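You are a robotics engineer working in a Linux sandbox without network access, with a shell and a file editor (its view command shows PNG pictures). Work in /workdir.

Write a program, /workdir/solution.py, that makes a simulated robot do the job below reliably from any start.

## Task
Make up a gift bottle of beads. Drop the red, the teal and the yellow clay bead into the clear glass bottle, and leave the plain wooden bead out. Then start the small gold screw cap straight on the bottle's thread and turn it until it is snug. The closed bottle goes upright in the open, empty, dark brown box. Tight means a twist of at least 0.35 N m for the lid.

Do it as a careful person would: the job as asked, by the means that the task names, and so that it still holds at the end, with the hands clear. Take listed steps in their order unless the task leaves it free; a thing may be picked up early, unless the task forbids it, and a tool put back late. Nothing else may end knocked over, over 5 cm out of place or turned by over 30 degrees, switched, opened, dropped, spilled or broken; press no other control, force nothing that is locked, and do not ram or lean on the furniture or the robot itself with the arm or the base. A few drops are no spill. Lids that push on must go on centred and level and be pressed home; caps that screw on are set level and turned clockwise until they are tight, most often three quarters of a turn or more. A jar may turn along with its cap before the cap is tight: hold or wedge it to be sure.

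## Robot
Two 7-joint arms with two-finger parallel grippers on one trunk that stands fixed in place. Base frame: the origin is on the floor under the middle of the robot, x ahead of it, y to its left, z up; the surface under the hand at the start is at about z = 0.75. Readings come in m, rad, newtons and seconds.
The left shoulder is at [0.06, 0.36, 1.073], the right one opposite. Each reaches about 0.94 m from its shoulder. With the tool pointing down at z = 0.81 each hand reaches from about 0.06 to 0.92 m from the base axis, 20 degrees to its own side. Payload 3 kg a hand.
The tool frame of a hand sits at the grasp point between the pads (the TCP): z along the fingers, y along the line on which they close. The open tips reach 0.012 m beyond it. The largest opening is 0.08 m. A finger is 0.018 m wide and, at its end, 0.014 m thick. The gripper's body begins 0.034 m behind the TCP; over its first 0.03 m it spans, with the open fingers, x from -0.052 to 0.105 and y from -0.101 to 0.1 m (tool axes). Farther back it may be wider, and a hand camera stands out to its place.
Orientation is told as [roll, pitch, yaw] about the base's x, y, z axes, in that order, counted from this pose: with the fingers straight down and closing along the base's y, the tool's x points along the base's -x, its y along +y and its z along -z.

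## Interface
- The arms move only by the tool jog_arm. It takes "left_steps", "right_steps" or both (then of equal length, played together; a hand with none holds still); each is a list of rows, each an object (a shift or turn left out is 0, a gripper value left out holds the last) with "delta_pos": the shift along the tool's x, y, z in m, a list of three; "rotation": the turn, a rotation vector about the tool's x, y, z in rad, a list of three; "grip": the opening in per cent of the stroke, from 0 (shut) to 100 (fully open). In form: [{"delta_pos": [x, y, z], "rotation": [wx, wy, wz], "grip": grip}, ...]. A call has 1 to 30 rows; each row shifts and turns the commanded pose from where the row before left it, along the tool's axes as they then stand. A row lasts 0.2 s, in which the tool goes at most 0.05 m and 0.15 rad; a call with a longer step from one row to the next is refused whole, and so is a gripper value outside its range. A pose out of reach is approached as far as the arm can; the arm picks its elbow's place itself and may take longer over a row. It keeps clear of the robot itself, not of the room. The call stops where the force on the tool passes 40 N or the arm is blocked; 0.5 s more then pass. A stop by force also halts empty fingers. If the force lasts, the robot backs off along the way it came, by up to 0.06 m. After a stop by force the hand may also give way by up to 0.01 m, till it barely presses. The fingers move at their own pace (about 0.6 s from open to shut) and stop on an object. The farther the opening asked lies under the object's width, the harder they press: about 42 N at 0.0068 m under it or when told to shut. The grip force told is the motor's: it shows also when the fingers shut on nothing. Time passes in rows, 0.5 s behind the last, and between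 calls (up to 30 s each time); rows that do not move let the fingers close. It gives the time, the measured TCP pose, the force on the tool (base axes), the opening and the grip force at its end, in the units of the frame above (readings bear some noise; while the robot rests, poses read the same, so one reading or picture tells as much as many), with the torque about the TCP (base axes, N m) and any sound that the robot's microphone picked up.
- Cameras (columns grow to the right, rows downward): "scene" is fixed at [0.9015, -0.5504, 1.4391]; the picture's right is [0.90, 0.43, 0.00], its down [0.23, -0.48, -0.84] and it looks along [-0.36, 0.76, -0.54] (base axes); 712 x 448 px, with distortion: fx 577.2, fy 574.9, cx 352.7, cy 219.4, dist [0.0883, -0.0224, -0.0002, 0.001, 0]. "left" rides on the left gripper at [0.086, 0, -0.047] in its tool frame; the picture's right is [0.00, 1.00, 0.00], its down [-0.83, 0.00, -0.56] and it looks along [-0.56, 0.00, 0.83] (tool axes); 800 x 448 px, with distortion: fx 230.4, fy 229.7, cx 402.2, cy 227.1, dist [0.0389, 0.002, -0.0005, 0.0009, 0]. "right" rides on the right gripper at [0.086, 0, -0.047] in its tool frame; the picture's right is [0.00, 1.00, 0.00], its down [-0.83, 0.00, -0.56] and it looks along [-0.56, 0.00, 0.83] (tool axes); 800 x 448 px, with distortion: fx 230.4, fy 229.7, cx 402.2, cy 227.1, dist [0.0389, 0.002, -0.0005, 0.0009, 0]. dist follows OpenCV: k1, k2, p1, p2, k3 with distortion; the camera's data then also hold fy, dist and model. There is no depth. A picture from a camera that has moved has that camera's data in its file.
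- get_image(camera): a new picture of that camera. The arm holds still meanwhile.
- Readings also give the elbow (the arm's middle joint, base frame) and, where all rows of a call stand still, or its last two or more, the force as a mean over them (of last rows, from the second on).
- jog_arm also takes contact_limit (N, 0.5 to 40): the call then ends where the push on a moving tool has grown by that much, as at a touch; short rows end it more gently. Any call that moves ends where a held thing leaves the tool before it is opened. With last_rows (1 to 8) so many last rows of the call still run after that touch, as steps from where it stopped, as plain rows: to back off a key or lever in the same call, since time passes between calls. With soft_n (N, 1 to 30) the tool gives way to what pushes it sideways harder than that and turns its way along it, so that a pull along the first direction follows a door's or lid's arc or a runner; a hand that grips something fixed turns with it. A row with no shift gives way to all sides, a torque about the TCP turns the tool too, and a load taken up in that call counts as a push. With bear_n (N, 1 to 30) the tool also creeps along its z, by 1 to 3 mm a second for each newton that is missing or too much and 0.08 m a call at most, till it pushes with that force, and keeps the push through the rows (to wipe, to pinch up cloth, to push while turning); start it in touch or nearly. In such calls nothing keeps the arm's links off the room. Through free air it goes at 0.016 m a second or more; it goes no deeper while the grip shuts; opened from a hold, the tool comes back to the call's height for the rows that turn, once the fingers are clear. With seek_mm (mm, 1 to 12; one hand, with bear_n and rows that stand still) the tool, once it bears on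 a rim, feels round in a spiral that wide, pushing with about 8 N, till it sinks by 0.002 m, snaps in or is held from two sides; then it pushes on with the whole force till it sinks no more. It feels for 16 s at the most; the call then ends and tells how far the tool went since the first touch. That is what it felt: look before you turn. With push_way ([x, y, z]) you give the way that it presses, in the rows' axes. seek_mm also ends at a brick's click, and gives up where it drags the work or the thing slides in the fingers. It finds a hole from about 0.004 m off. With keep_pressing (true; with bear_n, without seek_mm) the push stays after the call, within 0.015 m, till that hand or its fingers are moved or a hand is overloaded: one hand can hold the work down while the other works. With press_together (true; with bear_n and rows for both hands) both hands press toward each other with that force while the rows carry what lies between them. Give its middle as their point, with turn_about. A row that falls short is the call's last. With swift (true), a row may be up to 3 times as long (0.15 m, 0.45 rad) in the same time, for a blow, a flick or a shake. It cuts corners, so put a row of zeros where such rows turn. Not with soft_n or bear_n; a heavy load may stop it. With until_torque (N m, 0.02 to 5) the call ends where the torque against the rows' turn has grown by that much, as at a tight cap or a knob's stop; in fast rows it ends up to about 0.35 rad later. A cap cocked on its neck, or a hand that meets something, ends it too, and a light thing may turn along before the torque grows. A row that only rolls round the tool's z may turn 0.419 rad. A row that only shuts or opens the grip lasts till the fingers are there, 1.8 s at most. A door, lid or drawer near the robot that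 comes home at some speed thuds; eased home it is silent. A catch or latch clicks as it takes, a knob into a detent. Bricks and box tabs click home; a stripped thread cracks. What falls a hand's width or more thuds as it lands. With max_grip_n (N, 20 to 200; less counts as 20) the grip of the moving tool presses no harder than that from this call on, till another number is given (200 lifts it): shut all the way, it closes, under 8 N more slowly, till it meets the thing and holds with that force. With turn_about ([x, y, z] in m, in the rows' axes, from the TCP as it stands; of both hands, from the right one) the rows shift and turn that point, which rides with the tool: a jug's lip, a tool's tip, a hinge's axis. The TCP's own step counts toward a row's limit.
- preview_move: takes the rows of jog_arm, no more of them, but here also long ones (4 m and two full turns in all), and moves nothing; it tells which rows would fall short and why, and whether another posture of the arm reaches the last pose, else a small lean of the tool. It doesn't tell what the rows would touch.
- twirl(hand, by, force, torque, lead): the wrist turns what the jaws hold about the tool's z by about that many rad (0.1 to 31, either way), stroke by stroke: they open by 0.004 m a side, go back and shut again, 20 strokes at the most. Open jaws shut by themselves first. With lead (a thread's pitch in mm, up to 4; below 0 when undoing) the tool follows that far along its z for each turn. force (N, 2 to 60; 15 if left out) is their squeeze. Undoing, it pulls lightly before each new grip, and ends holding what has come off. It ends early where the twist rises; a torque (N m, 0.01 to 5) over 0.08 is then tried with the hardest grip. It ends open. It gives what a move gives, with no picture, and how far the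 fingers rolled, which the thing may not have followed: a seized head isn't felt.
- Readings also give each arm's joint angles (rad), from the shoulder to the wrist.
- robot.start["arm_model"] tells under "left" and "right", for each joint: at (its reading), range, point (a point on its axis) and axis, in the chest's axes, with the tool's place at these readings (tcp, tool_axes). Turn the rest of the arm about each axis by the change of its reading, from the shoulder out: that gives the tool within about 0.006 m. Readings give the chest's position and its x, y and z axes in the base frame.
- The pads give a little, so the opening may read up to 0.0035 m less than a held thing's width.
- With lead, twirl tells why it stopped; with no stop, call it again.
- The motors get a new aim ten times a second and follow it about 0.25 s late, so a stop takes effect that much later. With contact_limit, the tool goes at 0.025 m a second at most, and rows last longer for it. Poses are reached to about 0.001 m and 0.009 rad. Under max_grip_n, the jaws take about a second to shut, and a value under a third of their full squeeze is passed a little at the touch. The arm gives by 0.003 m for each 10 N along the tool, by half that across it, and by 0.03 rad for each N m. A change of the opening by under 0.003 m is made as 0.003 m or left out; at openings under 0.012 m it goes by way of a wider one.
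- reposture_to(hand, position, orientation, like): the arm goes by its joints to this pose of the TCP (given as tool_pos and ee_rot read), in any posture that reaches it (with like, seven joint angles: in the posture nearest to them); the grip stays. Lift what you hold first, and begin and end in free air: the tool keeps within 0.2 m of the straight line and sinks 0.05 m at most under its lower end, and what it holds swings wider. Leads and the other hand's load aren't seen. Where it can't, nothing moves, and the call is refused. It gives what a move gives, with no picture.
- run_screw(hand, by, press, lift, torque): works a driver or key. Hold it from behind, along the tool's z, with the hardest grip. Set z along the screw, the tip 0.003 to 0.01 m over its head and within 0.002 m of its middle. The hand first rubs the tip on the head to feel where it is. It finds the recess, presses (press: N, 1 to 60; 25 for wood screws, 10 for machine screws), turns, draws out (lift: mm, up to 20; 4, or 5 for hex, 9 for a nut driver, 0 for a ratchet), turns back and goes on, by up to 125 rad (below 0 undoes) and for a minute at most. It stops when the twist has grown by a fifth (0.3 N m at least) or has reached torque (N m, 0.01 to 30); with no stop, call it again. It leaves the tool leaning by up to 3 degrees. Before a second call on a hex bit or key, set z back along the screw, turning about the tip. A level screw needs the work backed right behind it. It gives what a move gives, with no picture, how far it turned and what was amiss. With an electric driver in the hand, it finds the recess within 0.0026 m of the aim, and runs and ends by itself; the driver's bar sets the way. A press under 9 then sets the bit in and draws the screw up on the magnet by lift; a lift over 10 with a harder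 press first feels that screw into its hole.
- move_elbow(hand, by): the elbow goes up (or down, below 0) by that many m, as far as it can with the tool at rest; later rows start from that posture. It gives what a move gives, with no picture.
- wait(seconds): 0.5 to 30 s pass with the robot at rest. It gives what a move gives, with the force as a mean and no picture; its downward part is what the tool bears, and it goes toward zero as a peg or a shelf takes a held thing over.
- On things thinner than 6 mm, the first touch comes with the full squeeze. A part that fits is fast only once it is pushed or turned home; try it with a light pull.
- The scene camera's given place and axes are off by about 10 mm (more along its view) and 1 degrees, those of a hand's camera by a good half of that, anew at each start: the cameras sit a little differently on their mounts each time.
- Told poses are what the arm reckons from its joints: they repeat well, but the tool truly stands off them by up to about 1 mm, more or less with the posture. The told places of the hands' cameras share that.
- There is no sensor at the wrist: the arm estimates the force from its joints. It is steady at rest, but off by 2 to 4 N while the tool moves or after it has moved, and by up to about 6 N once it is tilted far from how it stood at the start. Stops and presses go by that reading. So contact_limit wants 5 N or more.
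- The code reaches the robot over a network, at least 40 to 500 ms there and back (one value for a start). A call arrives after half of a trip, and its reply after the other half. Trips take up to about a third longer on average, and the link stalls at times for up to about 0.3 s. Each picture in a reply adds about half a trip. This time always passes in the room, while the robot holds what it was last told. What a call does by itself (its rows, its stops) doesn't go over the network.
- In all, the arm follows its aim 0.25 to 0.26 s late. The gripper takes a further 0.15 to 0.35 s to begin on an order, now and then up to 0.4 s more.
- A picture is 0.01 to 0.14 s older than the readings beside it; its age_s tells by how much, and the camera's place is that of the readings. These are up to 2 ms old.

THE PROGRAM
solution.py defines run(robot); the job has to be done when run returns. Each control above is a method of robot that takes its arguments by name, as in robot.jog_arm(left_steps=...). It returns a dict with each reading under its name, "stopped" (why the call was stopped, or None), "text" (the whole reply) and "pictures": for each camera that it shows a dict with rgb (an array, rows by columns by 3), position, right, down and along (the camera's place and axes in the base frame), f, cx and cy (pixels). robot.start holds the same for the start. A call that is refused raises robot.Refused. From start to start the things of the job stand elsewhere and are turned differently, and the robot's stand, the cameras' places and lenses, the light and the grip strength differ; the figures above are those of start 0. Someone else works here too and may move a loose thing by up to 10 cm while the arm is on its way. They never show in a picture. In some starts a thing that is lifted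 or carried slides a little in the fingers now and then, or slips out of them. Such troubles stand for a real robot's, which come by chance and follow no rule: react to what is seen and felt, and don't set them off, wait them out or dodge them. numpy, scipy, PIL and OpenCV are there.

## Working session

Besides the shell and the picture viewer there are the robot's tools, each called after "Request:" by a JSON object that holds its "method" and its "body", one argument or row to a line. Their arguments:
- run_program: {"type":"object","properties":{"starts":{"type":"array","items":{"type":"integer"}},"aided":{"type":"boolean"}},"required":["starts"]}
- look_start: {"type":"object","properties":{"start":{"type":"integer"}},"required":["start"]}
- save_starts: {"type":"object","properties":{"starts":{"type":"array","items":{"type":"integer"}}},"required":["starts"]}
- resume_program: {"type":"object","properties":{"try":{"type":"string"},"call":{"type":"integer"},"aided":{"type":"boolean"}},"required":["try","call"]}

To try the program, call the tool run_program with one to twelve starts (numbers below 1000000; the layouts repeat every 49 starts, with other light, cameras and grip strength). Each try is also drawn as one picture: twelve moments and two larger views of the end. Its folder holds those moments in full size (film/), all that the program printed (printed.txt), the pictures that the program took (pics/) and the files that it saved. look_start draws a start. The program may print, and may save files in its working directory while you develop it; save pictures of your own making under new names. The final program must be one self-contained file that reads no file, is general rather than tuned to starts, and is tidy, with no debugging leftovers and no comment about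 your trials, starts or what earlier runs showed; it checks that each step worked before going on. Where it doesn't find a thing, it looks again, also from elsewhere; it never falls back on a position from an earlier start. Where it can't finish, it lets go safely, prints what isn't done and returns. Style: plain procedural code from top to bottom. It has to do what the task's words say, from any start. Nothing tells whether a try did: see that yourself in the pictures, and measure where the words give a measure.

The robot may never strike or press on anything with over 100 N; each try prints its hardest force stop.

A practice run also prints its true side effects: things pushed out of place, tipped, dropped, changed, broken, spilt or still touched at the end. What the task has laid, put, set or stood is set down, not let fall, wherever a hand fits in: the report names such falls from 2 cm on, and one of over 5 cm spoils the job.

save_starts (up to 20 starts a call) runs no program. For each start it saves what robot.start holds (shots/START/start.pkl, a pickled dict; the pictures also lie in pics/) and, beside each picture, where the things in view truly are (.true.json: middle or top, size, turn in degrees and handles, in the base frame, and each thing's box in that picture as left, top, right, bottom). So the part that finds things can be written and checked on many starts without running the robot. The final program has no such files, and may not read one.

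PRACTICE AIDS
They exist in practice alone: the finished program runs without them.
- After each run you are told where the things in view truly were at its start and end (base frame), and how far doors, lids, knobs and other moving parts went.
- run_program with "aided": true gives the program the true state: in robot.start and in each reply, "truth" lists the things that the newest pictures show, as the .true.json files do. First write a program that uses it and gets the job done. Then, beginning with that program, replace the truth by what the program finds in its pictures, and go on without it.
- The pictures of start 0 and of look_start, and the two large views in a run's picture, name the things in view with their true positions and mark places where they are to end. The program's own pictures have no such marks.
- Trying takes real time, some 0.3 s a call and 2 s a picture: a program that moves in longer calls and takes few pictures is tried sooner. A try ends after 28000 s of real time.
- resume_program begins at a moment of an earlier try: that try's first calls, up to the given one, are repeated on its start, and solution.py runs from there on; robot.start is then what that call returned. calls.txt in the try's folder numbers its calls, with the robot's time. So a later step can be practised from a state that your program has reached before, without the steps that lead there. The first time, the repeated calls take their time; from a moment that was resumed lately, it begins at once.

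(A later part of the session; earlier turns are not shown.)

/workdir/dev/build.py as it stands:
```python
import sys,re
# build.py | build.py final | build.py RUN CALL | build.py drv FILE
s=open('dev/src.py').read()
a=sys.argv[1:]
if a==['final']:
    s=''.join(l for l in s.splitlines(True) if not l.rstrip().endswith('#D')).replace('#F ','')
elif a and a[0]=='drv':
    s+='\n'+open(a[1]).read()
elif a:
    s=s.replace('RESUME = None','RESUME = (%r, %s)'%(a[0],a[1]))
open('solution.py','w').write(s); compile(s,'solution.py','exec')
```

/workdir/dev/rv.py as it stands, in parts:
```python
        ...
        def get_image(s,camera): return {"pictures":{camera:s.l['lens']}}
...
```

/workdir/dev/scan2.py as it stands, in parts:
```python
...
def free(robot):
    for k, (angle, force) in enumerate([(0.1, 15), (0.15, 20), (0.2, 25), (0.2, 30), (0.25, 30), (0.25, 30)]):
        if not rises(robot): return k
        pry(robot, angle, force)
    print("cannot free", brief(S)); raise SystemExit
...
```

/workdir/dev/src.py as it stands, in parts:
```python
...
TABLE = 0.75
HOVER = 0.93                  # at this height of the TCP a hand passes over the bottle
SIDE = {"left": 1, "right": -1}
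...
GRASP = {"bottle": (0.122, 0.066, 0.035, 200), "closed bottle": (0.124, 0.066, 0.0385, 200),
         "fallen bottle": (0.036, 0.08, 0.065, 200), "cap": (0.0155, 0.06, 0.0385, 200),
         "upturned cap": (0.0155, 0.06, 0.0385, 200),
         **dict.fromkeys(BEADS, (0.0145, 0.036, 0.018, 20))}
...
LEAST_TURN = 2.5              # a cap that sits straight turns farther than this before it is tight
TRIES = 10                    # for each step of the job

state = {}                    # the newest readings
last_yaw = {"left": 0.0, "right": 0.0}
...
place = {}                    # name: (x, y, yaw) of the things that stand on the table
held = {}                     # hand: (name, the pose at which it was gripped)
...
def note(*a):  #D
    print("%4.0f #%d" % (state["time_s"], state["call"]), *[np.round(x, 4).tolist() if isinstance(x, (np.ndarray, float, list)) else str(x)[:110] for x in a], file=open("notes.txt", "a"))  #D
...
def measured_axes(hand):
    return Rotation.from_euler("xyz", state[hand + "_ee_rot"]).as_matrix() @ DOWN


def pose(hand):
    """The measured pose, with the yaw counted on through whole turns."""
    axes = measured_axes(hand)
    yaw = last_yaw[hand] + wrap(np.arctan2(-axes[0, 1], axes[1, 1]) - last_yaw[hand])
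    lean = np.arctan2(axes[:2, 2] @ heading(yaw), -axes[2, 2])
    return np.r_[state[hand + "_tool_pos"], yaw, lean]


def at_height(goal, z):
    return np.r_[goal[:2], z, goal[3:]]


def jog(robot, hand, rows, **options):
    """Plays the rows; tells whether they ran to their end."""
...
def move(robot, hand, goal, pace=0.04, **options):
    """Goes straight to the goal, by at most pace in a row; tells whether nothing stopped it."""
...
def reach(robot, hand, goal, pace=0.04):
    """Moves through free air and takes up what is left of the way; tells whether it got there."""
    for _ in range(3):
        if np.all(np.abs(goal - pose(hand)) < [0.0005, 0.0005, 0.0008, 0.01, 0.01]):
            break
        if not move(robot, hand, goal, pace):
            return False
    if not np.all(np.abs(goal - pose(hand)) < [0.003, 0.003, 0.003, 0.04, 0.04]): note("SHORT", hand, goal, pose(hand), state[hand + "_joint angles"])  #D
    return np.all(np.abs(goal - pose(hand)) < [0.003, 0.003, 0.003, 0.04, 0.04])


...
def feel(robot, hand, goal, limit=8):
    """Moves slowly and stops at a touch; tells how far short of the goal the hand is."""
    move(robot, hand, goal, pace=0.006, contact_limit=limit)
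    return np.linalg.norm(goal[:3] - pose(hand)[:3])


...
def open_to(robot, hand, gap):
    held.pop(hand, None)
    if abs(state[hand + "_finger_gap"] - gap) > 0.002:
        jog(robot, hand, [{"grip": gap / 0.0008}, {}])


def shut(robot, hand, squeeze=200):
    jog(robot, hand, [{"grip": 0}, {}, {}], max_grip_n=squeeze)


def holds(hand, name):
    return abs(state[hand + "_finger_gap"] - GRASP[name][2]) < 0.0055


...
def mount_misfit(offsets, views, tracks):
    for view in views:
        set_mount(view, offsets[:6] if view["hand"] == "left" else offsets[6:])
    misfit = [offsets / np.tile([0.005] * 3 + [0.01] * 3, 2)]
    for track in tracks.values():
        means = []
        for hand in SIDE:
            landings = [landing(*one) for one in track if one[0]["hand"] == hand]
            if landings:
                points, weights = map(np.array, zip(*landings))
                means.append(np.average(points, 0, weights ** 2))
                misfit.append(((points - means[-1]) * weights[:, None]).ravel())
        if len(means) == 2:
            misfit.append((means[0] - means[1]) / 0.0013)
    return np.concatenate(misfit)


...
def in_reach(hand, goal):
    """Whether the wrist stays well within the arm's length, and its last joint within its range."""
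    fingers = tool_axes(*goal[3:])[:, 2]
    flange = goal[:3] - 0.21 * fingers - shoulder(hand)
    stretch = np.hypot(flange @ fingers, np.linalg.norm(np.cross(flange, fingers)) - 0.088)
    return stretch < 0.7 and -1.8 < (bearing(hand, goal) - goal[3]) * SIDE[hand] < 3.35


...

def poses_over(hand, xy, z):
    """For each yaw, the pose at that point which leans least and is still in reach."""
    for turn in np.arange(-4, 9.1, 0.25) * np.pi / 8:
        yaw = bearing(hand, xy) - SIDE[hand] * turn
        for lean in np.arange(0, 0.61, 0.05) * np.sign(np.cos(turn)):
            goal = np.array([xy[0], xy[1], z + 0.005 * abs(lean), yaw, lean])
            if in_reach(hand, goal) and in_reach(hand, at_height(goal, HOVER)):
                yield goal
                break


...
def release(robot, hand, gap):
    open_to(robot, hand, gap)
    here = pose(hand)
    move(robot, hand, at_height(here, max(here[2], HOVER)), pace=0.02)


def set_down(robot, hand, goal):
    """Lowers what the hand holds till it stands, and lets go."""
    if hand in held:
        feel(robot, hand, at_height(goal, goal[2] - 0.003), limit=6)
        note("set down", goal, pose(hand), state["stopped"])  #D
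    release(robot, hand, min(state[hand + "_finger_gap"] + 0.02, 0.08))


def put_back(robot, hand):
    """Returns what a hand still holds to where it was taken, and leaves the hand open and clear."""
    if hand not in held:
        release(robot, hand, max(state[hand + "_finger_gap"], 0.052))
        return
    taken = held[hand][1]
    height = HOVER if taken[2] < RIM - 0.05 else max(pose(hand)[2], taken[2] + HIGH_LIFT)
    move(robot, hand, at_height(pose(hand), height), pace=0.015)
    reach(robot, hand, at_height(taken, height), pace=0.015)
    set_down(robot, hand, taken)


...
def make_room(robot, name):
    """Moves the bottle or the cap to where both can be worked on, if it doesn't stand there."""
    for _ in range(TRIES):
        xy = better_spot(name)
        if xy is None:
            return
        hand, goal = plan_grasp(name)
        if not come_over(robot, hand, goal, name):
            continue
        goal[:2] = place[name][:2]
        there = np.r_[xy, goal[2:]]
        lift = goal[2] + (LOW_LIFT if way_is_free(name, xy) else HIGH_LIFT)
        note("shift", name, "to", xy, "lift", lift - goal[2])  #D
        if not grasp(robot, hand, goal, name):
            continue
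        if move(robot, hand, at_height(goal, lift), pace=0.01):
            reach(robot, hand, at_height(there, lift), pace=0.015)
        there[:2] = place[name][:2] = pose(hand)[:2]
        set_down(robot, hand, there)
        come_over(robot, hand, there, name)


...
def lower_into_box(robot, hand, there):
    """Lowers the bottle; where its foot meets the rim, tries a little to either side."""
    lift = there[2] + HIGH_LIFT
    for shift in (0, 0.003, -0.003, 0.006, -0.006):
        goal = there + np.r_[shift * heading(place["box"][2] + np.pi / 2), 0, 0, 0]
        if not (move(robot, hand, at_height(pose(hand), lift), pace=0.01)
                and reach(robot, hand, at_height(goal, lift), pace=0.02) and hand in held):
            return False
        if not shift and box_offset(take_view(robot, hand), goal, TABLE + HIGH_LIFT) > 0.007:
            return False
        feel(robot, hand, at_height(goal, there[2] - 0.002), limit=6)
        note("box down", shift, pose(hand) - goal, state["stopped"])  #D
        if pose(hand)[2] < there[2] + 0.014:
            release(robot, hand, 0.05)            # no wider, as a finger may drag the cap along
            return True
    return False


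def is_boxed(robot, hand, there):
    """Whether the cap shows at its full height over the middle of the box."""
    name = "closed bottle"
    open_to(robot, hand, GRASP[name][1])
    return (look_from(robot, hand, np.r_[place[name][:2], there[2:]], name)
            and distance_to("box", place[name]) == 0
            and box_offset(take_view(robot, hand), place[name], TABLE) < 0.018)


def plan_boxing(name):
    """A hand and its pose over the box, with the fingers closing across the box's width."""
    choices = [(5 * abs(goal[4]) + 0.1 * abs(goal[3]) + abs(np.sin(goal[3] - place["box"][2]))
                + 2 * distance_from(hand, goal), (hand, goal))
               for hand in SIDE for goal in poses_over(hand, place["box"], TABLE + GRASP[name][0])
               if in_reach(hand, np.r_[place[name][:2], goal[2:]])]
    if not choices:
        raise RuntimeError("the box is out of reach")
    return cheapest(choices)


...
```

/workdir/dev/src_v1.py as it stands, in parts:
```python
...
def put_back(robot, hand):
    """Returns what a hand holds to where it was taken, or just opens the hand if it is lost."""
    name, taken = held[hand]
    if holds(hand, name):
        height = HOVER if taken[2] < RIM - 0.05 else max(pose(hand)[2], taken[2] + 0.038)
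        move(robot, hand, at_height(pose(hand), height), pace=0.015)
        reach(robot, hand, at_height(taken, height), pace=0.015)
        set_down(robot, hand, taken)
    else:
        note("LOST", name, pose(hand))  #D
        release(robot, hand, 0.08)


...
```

View /workdir/dev/m.png

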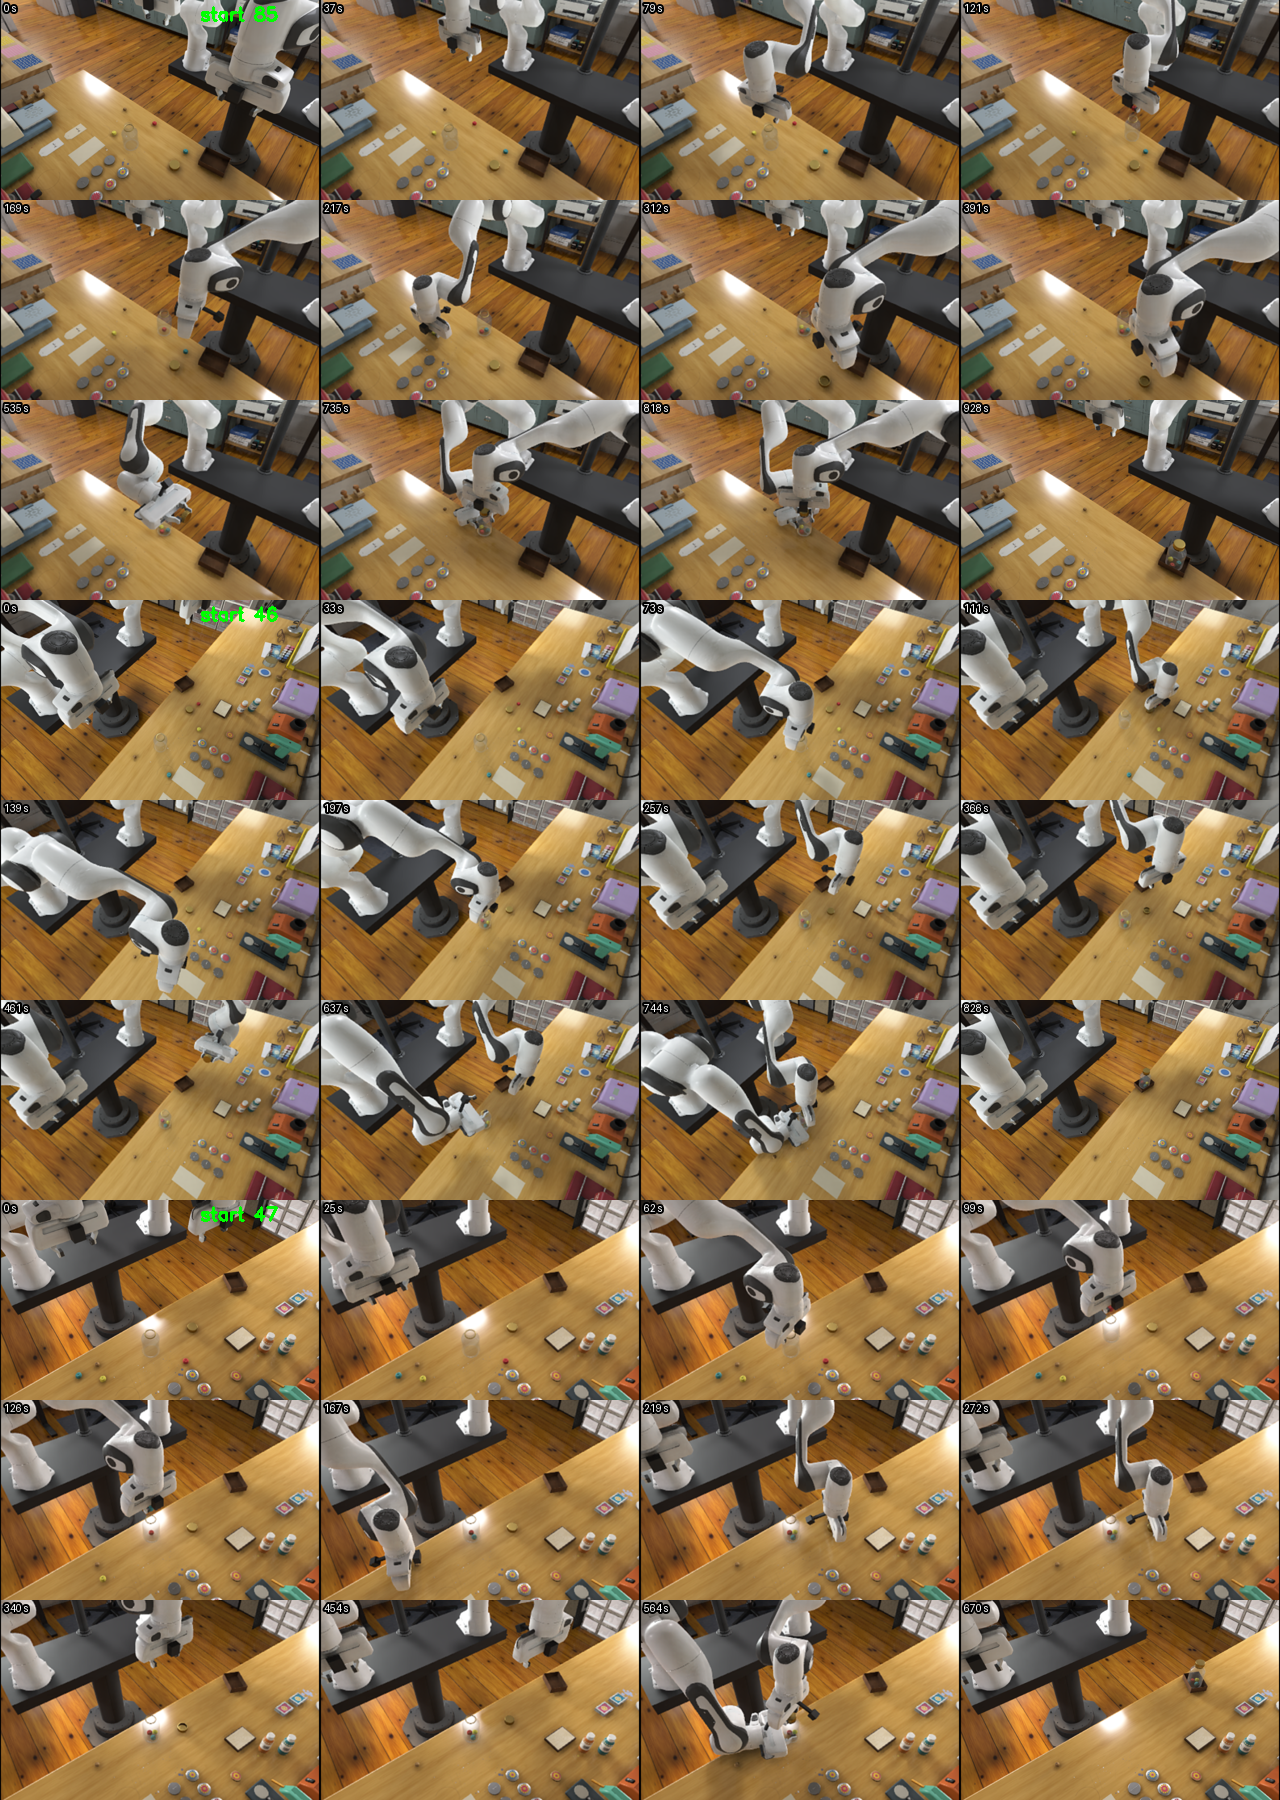

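```bash
cd /workdir && cp dev/src.py dev/src_043.py && python - <<'E'
s=open('dev/src.py').read()
def rep(a,b):
    global s
    assert s.count(a)==1,(s.count(a),a)
    s=s.replace(a,b)
rep('''def poses_over(hand, xy, z):
''','''def poses_over(hand, xy, z, least_lean=0):
''')
rep("for lean in np.arange(0, 0.61, 0.05) * np.sign(np.cos(turn)):","for lean in np.arange(least_lean, 0.61, 0.05) * np.sign(np.cos(turn)):")
rep('''def set_down(robot, hand, goal):
    """Lowers what the hand holds till it stands, and lets go."""
    if hand in held:
        feel(robot, hand, at_height(goal, goal[2] - 0.003), limit=6)
        note("set down", goal, pose(hand), state["stopped"])  #D
    release(robot, hand, min(state[hand + "_finger_gap"] + 0.02, 0.08))
''','''def rock(robot, hand):
    """Tilts the hand to either side while it presses down."""
    rows = [{"rotation": [0.025 * way, 0, 0]} for way in (0, 1, -1, -1, 1) for _ in range(4)]
    jog(robot, hand, rows, bear_n=15, push_way=(-measured_axes(hand)[2]).tolist())


def let_go(robot, hand, name):
    """Leaves a thing standing; one that has caught on a finger and rises with it is rocked free."""
    here = pose(hand)
    for attempt in range(TRIES):
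        open_to(robot, hand, GRASP[name][2] + 0.013)
        if attempt:
            rock(robot, hand)
        move(robot, hand, at_height(here, here[2] + 0.026), pace=0.01)
        shut(robot, hand, 20)
        if not holds(hand, name):
            release(robot, hand, GRASP[name][1])
            return
        note("CLINGS", name, pose(hand), state[hand + "_finger_gap"])  #D
        feel(robot, hand, at_height(here, here[2] - 0.002), limit=6)
    raise RuntimeError(f"the {name} is caught on a finger")


def set_down(robot, hand, goal, name):
    """Lowers what the hand holds till it stands, and lets go."""
    if hand in held:
        feel(robot, hand, at_height(goal, goal[2] - 0.003), limit=6)
        note("set down", goal, pose(hand), state["stopped"])  #D
        let_go(robot, hand, name)
    else:
        release(robot, hand, GRASP[name][1])
''')
rep('''    taken = held[hand][1]
    height = HOVER if''','''    name, taken = held[hand]
    height = HOVER if''')
rep("    set_down(robot, hand, taken)\n","    set_down(robot, hand, taken, name)\n")
rep("        set_down(robot, hand, there)\n","        set_down(robot, hand, there, name)\n")
rep('''            release(robot, hand, 0.05)            # no wider, as a finger may drag the cap along
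''','''            let_go(robot, hand, "closed bottle")
''')
rep('''    name = "closed bottle"
    open_to(robot, hand, GRASP[name][1])
    return (look_from''','''    name = "closed bottle"
    return (look_from''')
rep('''               for hand in SIDE for goal in poses_over(hand, place["box"], TABLE + GRASP[name][0])
               if in_reach(hand, np.r_[place[name][:2], goal[2:]])]
''','''               for hand in SIDE
               for goal in poses_over(hand, place["box"], TABLE + GRASP[name][0], CAP_LEAN)
               if goal[4] > 0 and in_reach(hand, np.r_[place[name][:2], goal[2:]])]
''')
rep('''TRIES = 10 ''','''CAP_LEAN = 0.25               # a deep grip on the cap is made aslant, so that the pads don't catch
TRIES = 10 ''')
open('dev/src.py','w').write(s)
E
grep -n "set_down\|let_go" dev/src.py
cat > dev/d4.py <<'E'
def run(robot):
    state.update(robot.start, call=0); last_yaw["left"] = 0.028
    def show(tag): print(tag, pose("left").round(3).tolist(), state["left_finger_gap"], [(t["name"][-3:], np.round(t["centre"], 3).tolist(), t["tilt"]) for t in state.get("truth") or [] if t["name"] in ("lid", "gift bottle", "kraft gift box")])
    show("start"); here = pose("left")
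    let_go(robot, "left", "closed bottle"); state.update(truth=robot.get_image(camera="left")["truth"]); show("let go")
    print(open("notes.txt").read())
    # the same rocking, aslant and with nothing caught
    lid = [t for t in state["truth"] if t["name"] == "lid"][0]["centre"]
    goal = np.r_[lid[:2], 0.8765, here[3], 0.25]
    open_to(robot, "left", 0.0515); reach(robot, "left", at_height(goal, HOVER)); feel(robot, "left", goal); show("down")
    rock(robot, "left"); show("rocked"); move(robot, "left", at_height(goal, goal[2] + 0.026), pace=0.01); shut(robot, "left", 20); show("probe")
    release(robot, "left", 0.066); show("end")
E
python dev/build.py drv dev/d4.py
```

```text
790:def let_go(robot, hand, name):
807:def set_down(robot, hand, goal, name):
812:        let_go(robot, hand, name)
826:    set_down(robot, hand, taken, name)
858:        set_down(robot, hand, there, name)
1214:            let_go(robot, hand, "closed bottle")
```

Request:
{"method": "resume_program", "body": {
  "try": "043_start45",
  "call": 209,
  "aided": true
}}

```text
start 45: the program ran to its end; ended at 450 s after 55 calls; force stops 1, the hardest at 40 N; side effects: none; picture: runs/052_start45/film.png
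truly, at the start (base frame, m): clay bead middle [0.583, -0.109, 0.758], turned 126.0 degrees; gift bottle middle [0.725, -0.22, 0.814], turned -83.0 degrees; clay bead middle [0.617, -0.289, 0.758], turned 135.0 degrees; clay bead middle [0.527, -0.106, 0.758], turned -168.0 degrees; kraft gift box inside top [0.647, 0.2, 0.752], turned 3.0 degrees; kraft gift box middle [0.647, 0.2, 0.765], turned 3.0 degrees; wood bead middle [0.59, -0.33, 0.758], turned 0.0 degrees; lid middle [0.67, 0.05, 0.758], turned 0.0 degrees
truly, at the end (base frame, m): clay bead middle [0.65, 0.208, 0.764], turned 129.0 degrees; gift bottle middle [0.649, 0.201, 0.816], turned -74.0 degrees; clay bead middle [0.661, 0.187, 0.764], turned 67.0 degrees; clay bead middle [0.634, 0.191, 0.766], turned -65.0 degrees; kraft gift box inside top [0.648, 0.2, 0.752], turned 0.0 degrees; lid middle [0.649, 0.201, 0.875], turned 164.0 degrees; kraft gift box middle [0.648, 0.2, 0.765], turned 0.0 degrees; wooden plaque middle [0.815, 0.165, 0.756], turned -90.0 degrees; separated paint bottle middle [0.895, 0.2, 0.8], turned -90.0 degrees; separated paint bottle middle [0.94, 0.25, 0.8], turned -90.0 degrees; filled resin mould middle [0.82, 0.42, 0.758], turned -90.0 degrees; wooden rosette middle [0.91, 0.04, 0.754], turned -90.0 degrees; badge front middle [0.82, -0.08, 0.754], turned -90.0 degrees; wood bead middle [0.59, -0.33, 0.758], turned 0.0 degrees; filled resin mould middle [0.82, 0.51, 0.758], turned -90.0 degrees; badge front middle [0.88, -0.08, 0.754], turned -90.0 degrees
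truly, parts that move: glue gun trigger slides from 0 (shut) to 14 (open) mm: -0 at the start, -0 to -0 on the way, -0 at the end
start [0.646, 0.201, 0.875, 0.028, 0.0] 0.0388 [('tle', [0.646, 0.201, 0.816], 0), ('lid', [0.646, 0.201, 0.876], 0), ('box', [0.647, 0.2, 0.765], 0)]
let go [0.646, 0.201, 0.929, 0.033, 0.003] 0.0657 [('tle', [0.645, 0.201, 0.816], 0), ('lid', [0.645, 0.201, 0.875], 0), ('box', [0.646, 0.2, 0.765], 0)]
 344 #0 CLINGS closed bottle [0.6463, 0.2006, 0.9005, 0.028, -0.002] 0.0388
 354 #0 CLINGS closed bottle [0.6441, 0.2011, 0.8926, 0.033, -0.002] 0.0388
 365 #0 CLINGS closed bottle [0.6453, 0.2025, 0.8932, 0.0349, -0.003] 0.039
 375 #0 CLINGS closed bottle [0.6445, 0.2038, 0.8926, 0.0319, -0.007] 0.039
 386 #0 CLINGS closed bottle [0.6453, 0.2015, 0.894, 0.0309, -0.007] 0.0382
 394 #0 STOP left stopped in row 2 (left hand): the held thing left the tool; the commanded pose is now the measured one
 396 #0 CLINGS closed bottle [0.6472, 0.2008, 0.8636, 0.025, -0.003] 0.0412
 407 #0 CLINGS closed bottle [0.645, 0.2015, 0.8914, 0.0301, -0.011] 0.0388
 418 #0 CLINGS closed bottle [0.6445, 0.2014, 0.8907, 0.03, -0.003] 0.0388

down [0.645, 0.201, 0.876, 0.025, 0.253] 0.0519 [('tle', [0.645, 0.201, 0.816], 0), ('lid', [0.645, 0.201, 0.875], 0), ('box', [0.646, 0.2, 0.765], 0)]
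rocked [0.646, 0.201, 0.857, 0.032, 0.253] 0.0521 [('tle', [0.646, 0.201, 0.816], 0), ('lid', [0.647, 0.201, 0.875], 0), ('box', [0.646, 0.2, 0.765], 0)]
probe [0.645, 0.201, 0.864, 0.03, 0.253] 0.0424 [('tle', [0.648, 0.201, 0.816], 1), ('lid', [0.648, 0.201, 0.876], 1), ('box', [0.647, 0.2, 0.765], 0)]
end [0.646, 0.202, 0.922, 0.029, 0.246] 0.0663 [('tle', [0.649, 0.201, 0.816], 0), ('lid', [0.649, 0.201, 0.875], 0), ('box', [0.648, 0.2, 0.765], 0)]
```

```bash
cd /workdir && python - <<'E'
s=open('dev/src.py').read()
def rep(a,b):
    global s
    assert s.count(a)==1,(s.count(a),a)
    s=s.replace(a,b)
rep('''        move(robot, hand, at_height(here, here[2] + 0.026), pace=0.01)
        shut(robot, hand, 20)
''','''        for _ in range(3):
            if reach(robot, hand, at_height(here, here[2] + 0.026), pace=0.01):
                break
        shut(robot, hand, 20)
''')
open('dev/src.py','w').write(s)
d=open('dev/d4.py').read()
d=d.replace('def run(robot):','''_jog = jog
def jog(robot, hand, rows, **o):
    r = _jog(robot, hand, rows, **o)
    if state["stopped"] or "bear_n" in o: print("   ", list(o), len(rows), pose(hand).round(3).tolist(), state["left_ft_force"], (state["stopped"] or "")[:110])
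    return r
def run(robot):''').replace('move(robot, "left", at_height(goal, goal[2] + 0.026), pace=0.01)','[reach(robot, "left", at_height(goal, goal[2] + 0.026), pace=0.01) for _ in range(3)]')
open('dev/d4.py','w').write(d)
E
python dev/build.py drv dev/d4.py
```

```text
(no output)
```

Request:
{"method": "resume_program", "body": {
  "try": "043_start45",
  "call": 209,
  "aided": true
}}

```text
start 45: the program ran to its end; ended at 402 s after 36 calls; force stops 0; side effects: none; picture: runs/053_start45/film.png
truly, at the start (base frame, m): clay bead middle [0.583, -0.109, 0.758], turned 126.0 degrees; gift bottle middle [0.725, -0.22, 0.814], turned -83.0 degrees; clay bead middle [0.617, -0.289, 0.758], turned 135.0 degrees; clay bead middle [0.527, -0.106, 0.758], turned -168.0 degrees; kraft gift box inside top [0.647, 0.2, 0.752], turned 3.0 degrees; kraft gift box middle [0.647, 0.2, 0.765], turned 3.0 degrees; wood bead middle [0.59, -0.33, 0.758], turned 0.0 degrees; lid middle [0.67, 0.05, 0.758], turned 0.0 degrees
truly, at the end (base frame, m): clay bead middle [0.658, 0.199, 0.764], turned 98.0 degrees; gift bottle middle [0.654, 0.194, 0.816], turned -84.0 degrees; clay bead middle [0.664, 0.178, 0.764], turned 61.0 degrees; clay bead middle [0.64, 0.191, 0.766], turned 107.0 degrees; kraft gift box inside top [0.651, 0.195, 0.752], turned 3.0 degrees; lid middle [0.654, 0.194, 0.875], turned 154.0 degrees; kraft gift box middle [0.651, 0.195, 0.765], turned 3.0 degrees; wooden plaque middle [0.815, 0.165, 0.756], turned -90.0 degrees; separated paint bottle middle [0.895, 0.2, 0.8], turned -90.0 degrees; separated paint bottle middle [0.94, 0.25, 0.8], turned -90.0 degrees; filled resin mould middle [0.82, 0.42, 0.758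], turned -90.0 degrees; wooden rosette middle [0.91, 0.04, 0.754], turned -90.0 degrees; badge front middle [0.82, -0.08, 0.754], turned -90.0 degrees; wood bead middle [0.59, -0.33, 0.758], turned 0.0 degrees; filled resin mould middle [0.82, 0.51, 0.758], turned -90.0 degrees; badge front middle [0.88, -0.08, 0.754], turned -90.0 degrees
start [0.646, 0.201, 0.875, 0.028, 0.0] 0.0388 [('tle', [0.646, 0.201, 0.816], 0), ('lid', [0.646, 0.201, 0.876], 0), ('box', [0.647, 0.2, 0.765], 0)]
    ['contact_limit'] 5 [0.646, 0.2, 0.898, 0.028, -0.002] [0.6, 0.0, -1.2] stopped in row 3 (left hand): the force on the tool changed by as much as was asked; the commanded pose now li
    ['bear_n', 'push_way'] 20 [0.648, 0.2, 0.874, 0.026, 0.002] [-2.0, 1.0, 13.1] 
    ['contact_limit'] 5 [0.646, 0.201, 0.898, 0.026, 0.002] [0.5, 0.2, -0.6] stopped in row 3 (left hand): the force on the tool changed by as much as was asked; the commanded pose now li
    ['bear_n', 'push_way'] 20 [0.648, 0.199, 0.874, 0.03, 0.005] [-1.2, 0.0, 15.4] 
    ['contact_limit'] 5 [0.647, 0.201, 0.9, 0.03, -0.0] [1.5, -1.4, -0.1] stopped in row 2 (left hand): the force on the tool changed by as much as was asked; the commanded pose now li
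    ['bear_n', 'push_way'] 20 [0.648, 0.199, 0.875, 0.019, 0.01] [0.4, 0.8, 13.6] 
let go [0.646, 0.202, 0.929, 0.028, -0.001] 0.0655 [('tle', [0.647, 0.195, 0.816], 0), ('lid', [0.647, 0.195, 0.875], 0), ('box', [0.648, 0.196, 0.765], 0)]
 346 #0 CLINGS closed bottle [0.6464, 0.2006, 0.9012, 0.028, 0.0] 0.0388
 357 #0 CLINGS closed bottle [0.6466, 0.2016, 0.9012, 0.026, 0.002] 0.0388
 368 #0 CLINGS closed bottle [0.6463, 0.2016, 0.9018, 0.03, -0.0] 0.039

down [0.647, 0.194, 0.875, 0.027, 0.257] 0.0517 [('tle', [0.647, 0.195, 0.816], 0), ('lid', [0.647, 0.195, 0.875], 0), ('box', [0.648, 0.196, 0.765], 0)]
    ['bear_n', 'push_way'] 20 [0.648, 0.195, 0.858, 0.024, 0.265] [-3.8, 3.4, 17.4] 
rocked [0.648, 0.195, 0.858, 0.024, 0.265] 0.0494 [('tle', [0.651, 0.194, 0.816], 0), ('lid', [0.652, 0.194, 0.875], 0), ('box', [0.648, 0.196, 0.765], 0)]
probe [0.647, 0.195, 0.903, 0.024, 0.251] 0.0 [('tle', [0.654, 0.194, 0.816], 0), ('lid', [0.654, 0.194, 0.875], 0), ('box', [0.651, 0.195, 0.765], 0)]
end [0.647, 0.194, 0.929, 0.024, 0.249] 0.0663 [('tle', [0.654, 0.194, 0.816], 0), ('lid', [0.654, 0.194, 0.875], 0), ('box', [0.651, 0.195, 0.765], 0)]
```

```bash
cd /workdir; wc -l dev/src.py; grep -n "^def " dev/src.py; cat dev/build.py; cat dev/d4.py
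```

```text
1292 dev/src.py
61:def note(*a):  #D
80:def true_of(name):  #D
91:def heading(angle):
95:def wrap(angle):
99:def tool_axes(yaw, lean):
103:def measured_axes(hand):
107:def pose(hand):
115:def at_height(goal, z):
119:def jog(robot, hand, rows, **options):
130:def move(robot, hand, goal, pace=0.04, **options):
152:def reach(robot, hand, goal, pace=0.04):
163:def travel(robot, hand, goal, pace=0.04):
171:def feel(robot, hand, goal, limit=8):
177:def park(robot, hand):
183:def other(hand):
187:def open_to(robot, hand, gap):
193:def shut(robot, hand, squeeze=200):
197:def holds(hand, name):
203:def set_mount(view, offset):
208:def project(view, points):
221:def sample(view, points):
227:def blank(view, points):
234:def blank_bottle(view, xy, foot):
239:def plane(low, high, step, z):
245:def patch(centre, size, step, z):
249:def spokes(count):
253:def steepness(view, points):
258:def take_view(robot, hand):
282:def likeness(tone, colour):
287:def ring_mean(image, inner, outer, step):
295:def peak(view, grid, score):
301:def contrast(view, points, way):
305:def find_bead(view, low, high, colour):
317:def ring_match(view, grid, count):
327:def find_bottle(view, low, high):
335:def hollow_match(view, grid, count):
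340:def find_upturned_cap(view, low, high):
350:def cap_match(view, grid, count, width):
360:def find_disc(view, grid, outline):
372:def find_cap(view, low, high):
379:def find_closed_bottle(view, low, high):
388:def box_match(view, grid, yaw, width):
403:def fit_outline(view, match, point, yaw, stages):
412:def find_box(view, low, high):
423:def glass_match(view, grid, yaw, width):
439:def find_fallen_bottle(view, low, high):
454:def find(view, name, near=None, size=0.14):
465:def spot(view, name):
478:def survey_views(robot, hand, shift=0.0):
486:def agreeing(views, name):
496:def landing(view, ray, found):
504:def position(track):
509:def mount_misfit(offsets, views, tracks):
526:def map_table(views):
549:def survey(robot):
570:def search(robot, name):
588:def shoulder(hand):
592:def distance_from(hand, xy):
596:def bearing(hand, xy):
600:def in_reach(hand, goal):
608:def distance_to(name, points):
615:def room_at(points):
621:def hand_points(gap, yaw, lean):
631:def crowding(points, ignore):
643:def poses_over(hand, xy, z, least_lean=0):
654:def grasp_cost(hand, goal, name):
661:def plan_grasp(name, hands=tuple(SIDE)):
669:def level_pose(hand, xy, z, way):
674:def plan_hold(hand, xy, ignore=("bottle", "cap", *BEADS)):
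688:def free_ground(name, points):
694:def way_is_free(name, xy):
698:def spot_cost(name, xy):
709:def free_spots(name, hands):
718:def cheapest(choices):
724:def better_spot(name):
736:def look_from(robot, hand, goal, name):
747:def still_there(robot, hand, name):
754:def come_over(robot, hand, goal, name):
765:def grasp(robot, hand, goal, name):
778:def release(robot, hand, gap):
784:def rock(robot, hand):
790:def let_go(robot, hand, name):
809:def set_down(robot, hand, goal, name):
819:def put_back(robot, hand):
831:def leave_bottle(robot, hand):
842:def make_room(robot, name):
866:def take_upset(robot, hand, goal, name):
872:def stand_up(robot):
897:def roll(robot, hand, angle):
901:def slide(robot, hand, length):
905:def face_other(robot, hand, back):
914:def hand_over(robot, giver, taker):
928:def turn_over(robot):
947:def recover(robot, name):
965:def shows_inside(view, name):
978:def drop_in(robot, hand, name):
999:def is_inside(robot, name):
1012:def add_bead(robot, name):
1030:def fill_bottle(robot):
1039:def hold_bottle(robot):
1056:def take_cap(robot):
1074:def turn_cap(robot):
1084:def twist():
1089:def regrip(robot, goal):
1097:def tighten(robot):
1112:def set_cap_on(robot):
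1136:def unscrew(robot, goal):
1143:def screw_on(robot):
1167:def close_bottle(robot):
1194:def box_offset(view, xy, foot):
1203:def lower_into_box(robot, hand, there):
1221:def is_boxed(robot, hand, there):
1229:def plan_boxing(name):
1241:def box_bottle(robot):
1262:def clear_hands(robot):
1271:def run(robot):
import sys,re
# build.py | build.py final | build.py RUN CALL | build.py drv FILE
s=open('dev/src.py').read()
a=sys.argv[1:]
if a==['final']:
    s=''.join(l for l in s.splitlines(True) if not l.rstrip().endswith('#D')).replace('#F ','')
elif a and a[0]=='drv':
    s+='\n'+open(a[1]).read()
elif a:
    s=s.replace('RESUME = None','RESUME = (%r, %s)'%(a[0],a[1]))
open('solution.py','w').write(s); compile(s,'solution.py','exec')
_jog = jog
def jog(robot, hand, rows, **o):
    r = _jog(robot, hand, rows, **o)
    if state["stopped"] or "bear_n" in o: print("   ", list(o), len(rows), pose(hand).round(3).tolist(), state["left_ft_force"], (state["stopped"] or "")[:110])
    return r
def run(robot):
    state.update(robot.start, call=0); last_yaw["left"] = 0.028
    def show(tag): print(tag, pose("left").round(3).tolist(), state["left_finger_gap"], [(t["name"][-3:], np.round(t["centre"], 3).tolist(), t["tilt"]) for t in state.get("truth") or [] if t["name"] in ("lid", "gift bottle", "kraft gift box")])
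    show("start"); here = pose("left")
    let_go(robot, "left", "closed bottle"); state.update(truth=robot.get_image(camera="left")["truth"]); show("let go")
    print(open("notes.txt").read())
    # the same rocking, aslant and with nothing caught
    lid = [t for t in state["truth"] if t["name"] == "lid"][0]["centre"]
    goal = np.r_[lid[:2], 0.8765, here[3], 0.25]
    open_to(robot, "left", 0.0515); reach(robot, "left", at_height(goal, HOVER)); feel(robot, "left", goal); show("down")
    rock(robot, "left"); show("rocked"); [reach(robot, "left", at_height(goal, goal[2] + 0.026), pace=0.01) for _ in range(3)]; shut(robot, "left", 20); show("probe")
    release(robot, "left", 0.066); show("end")
```

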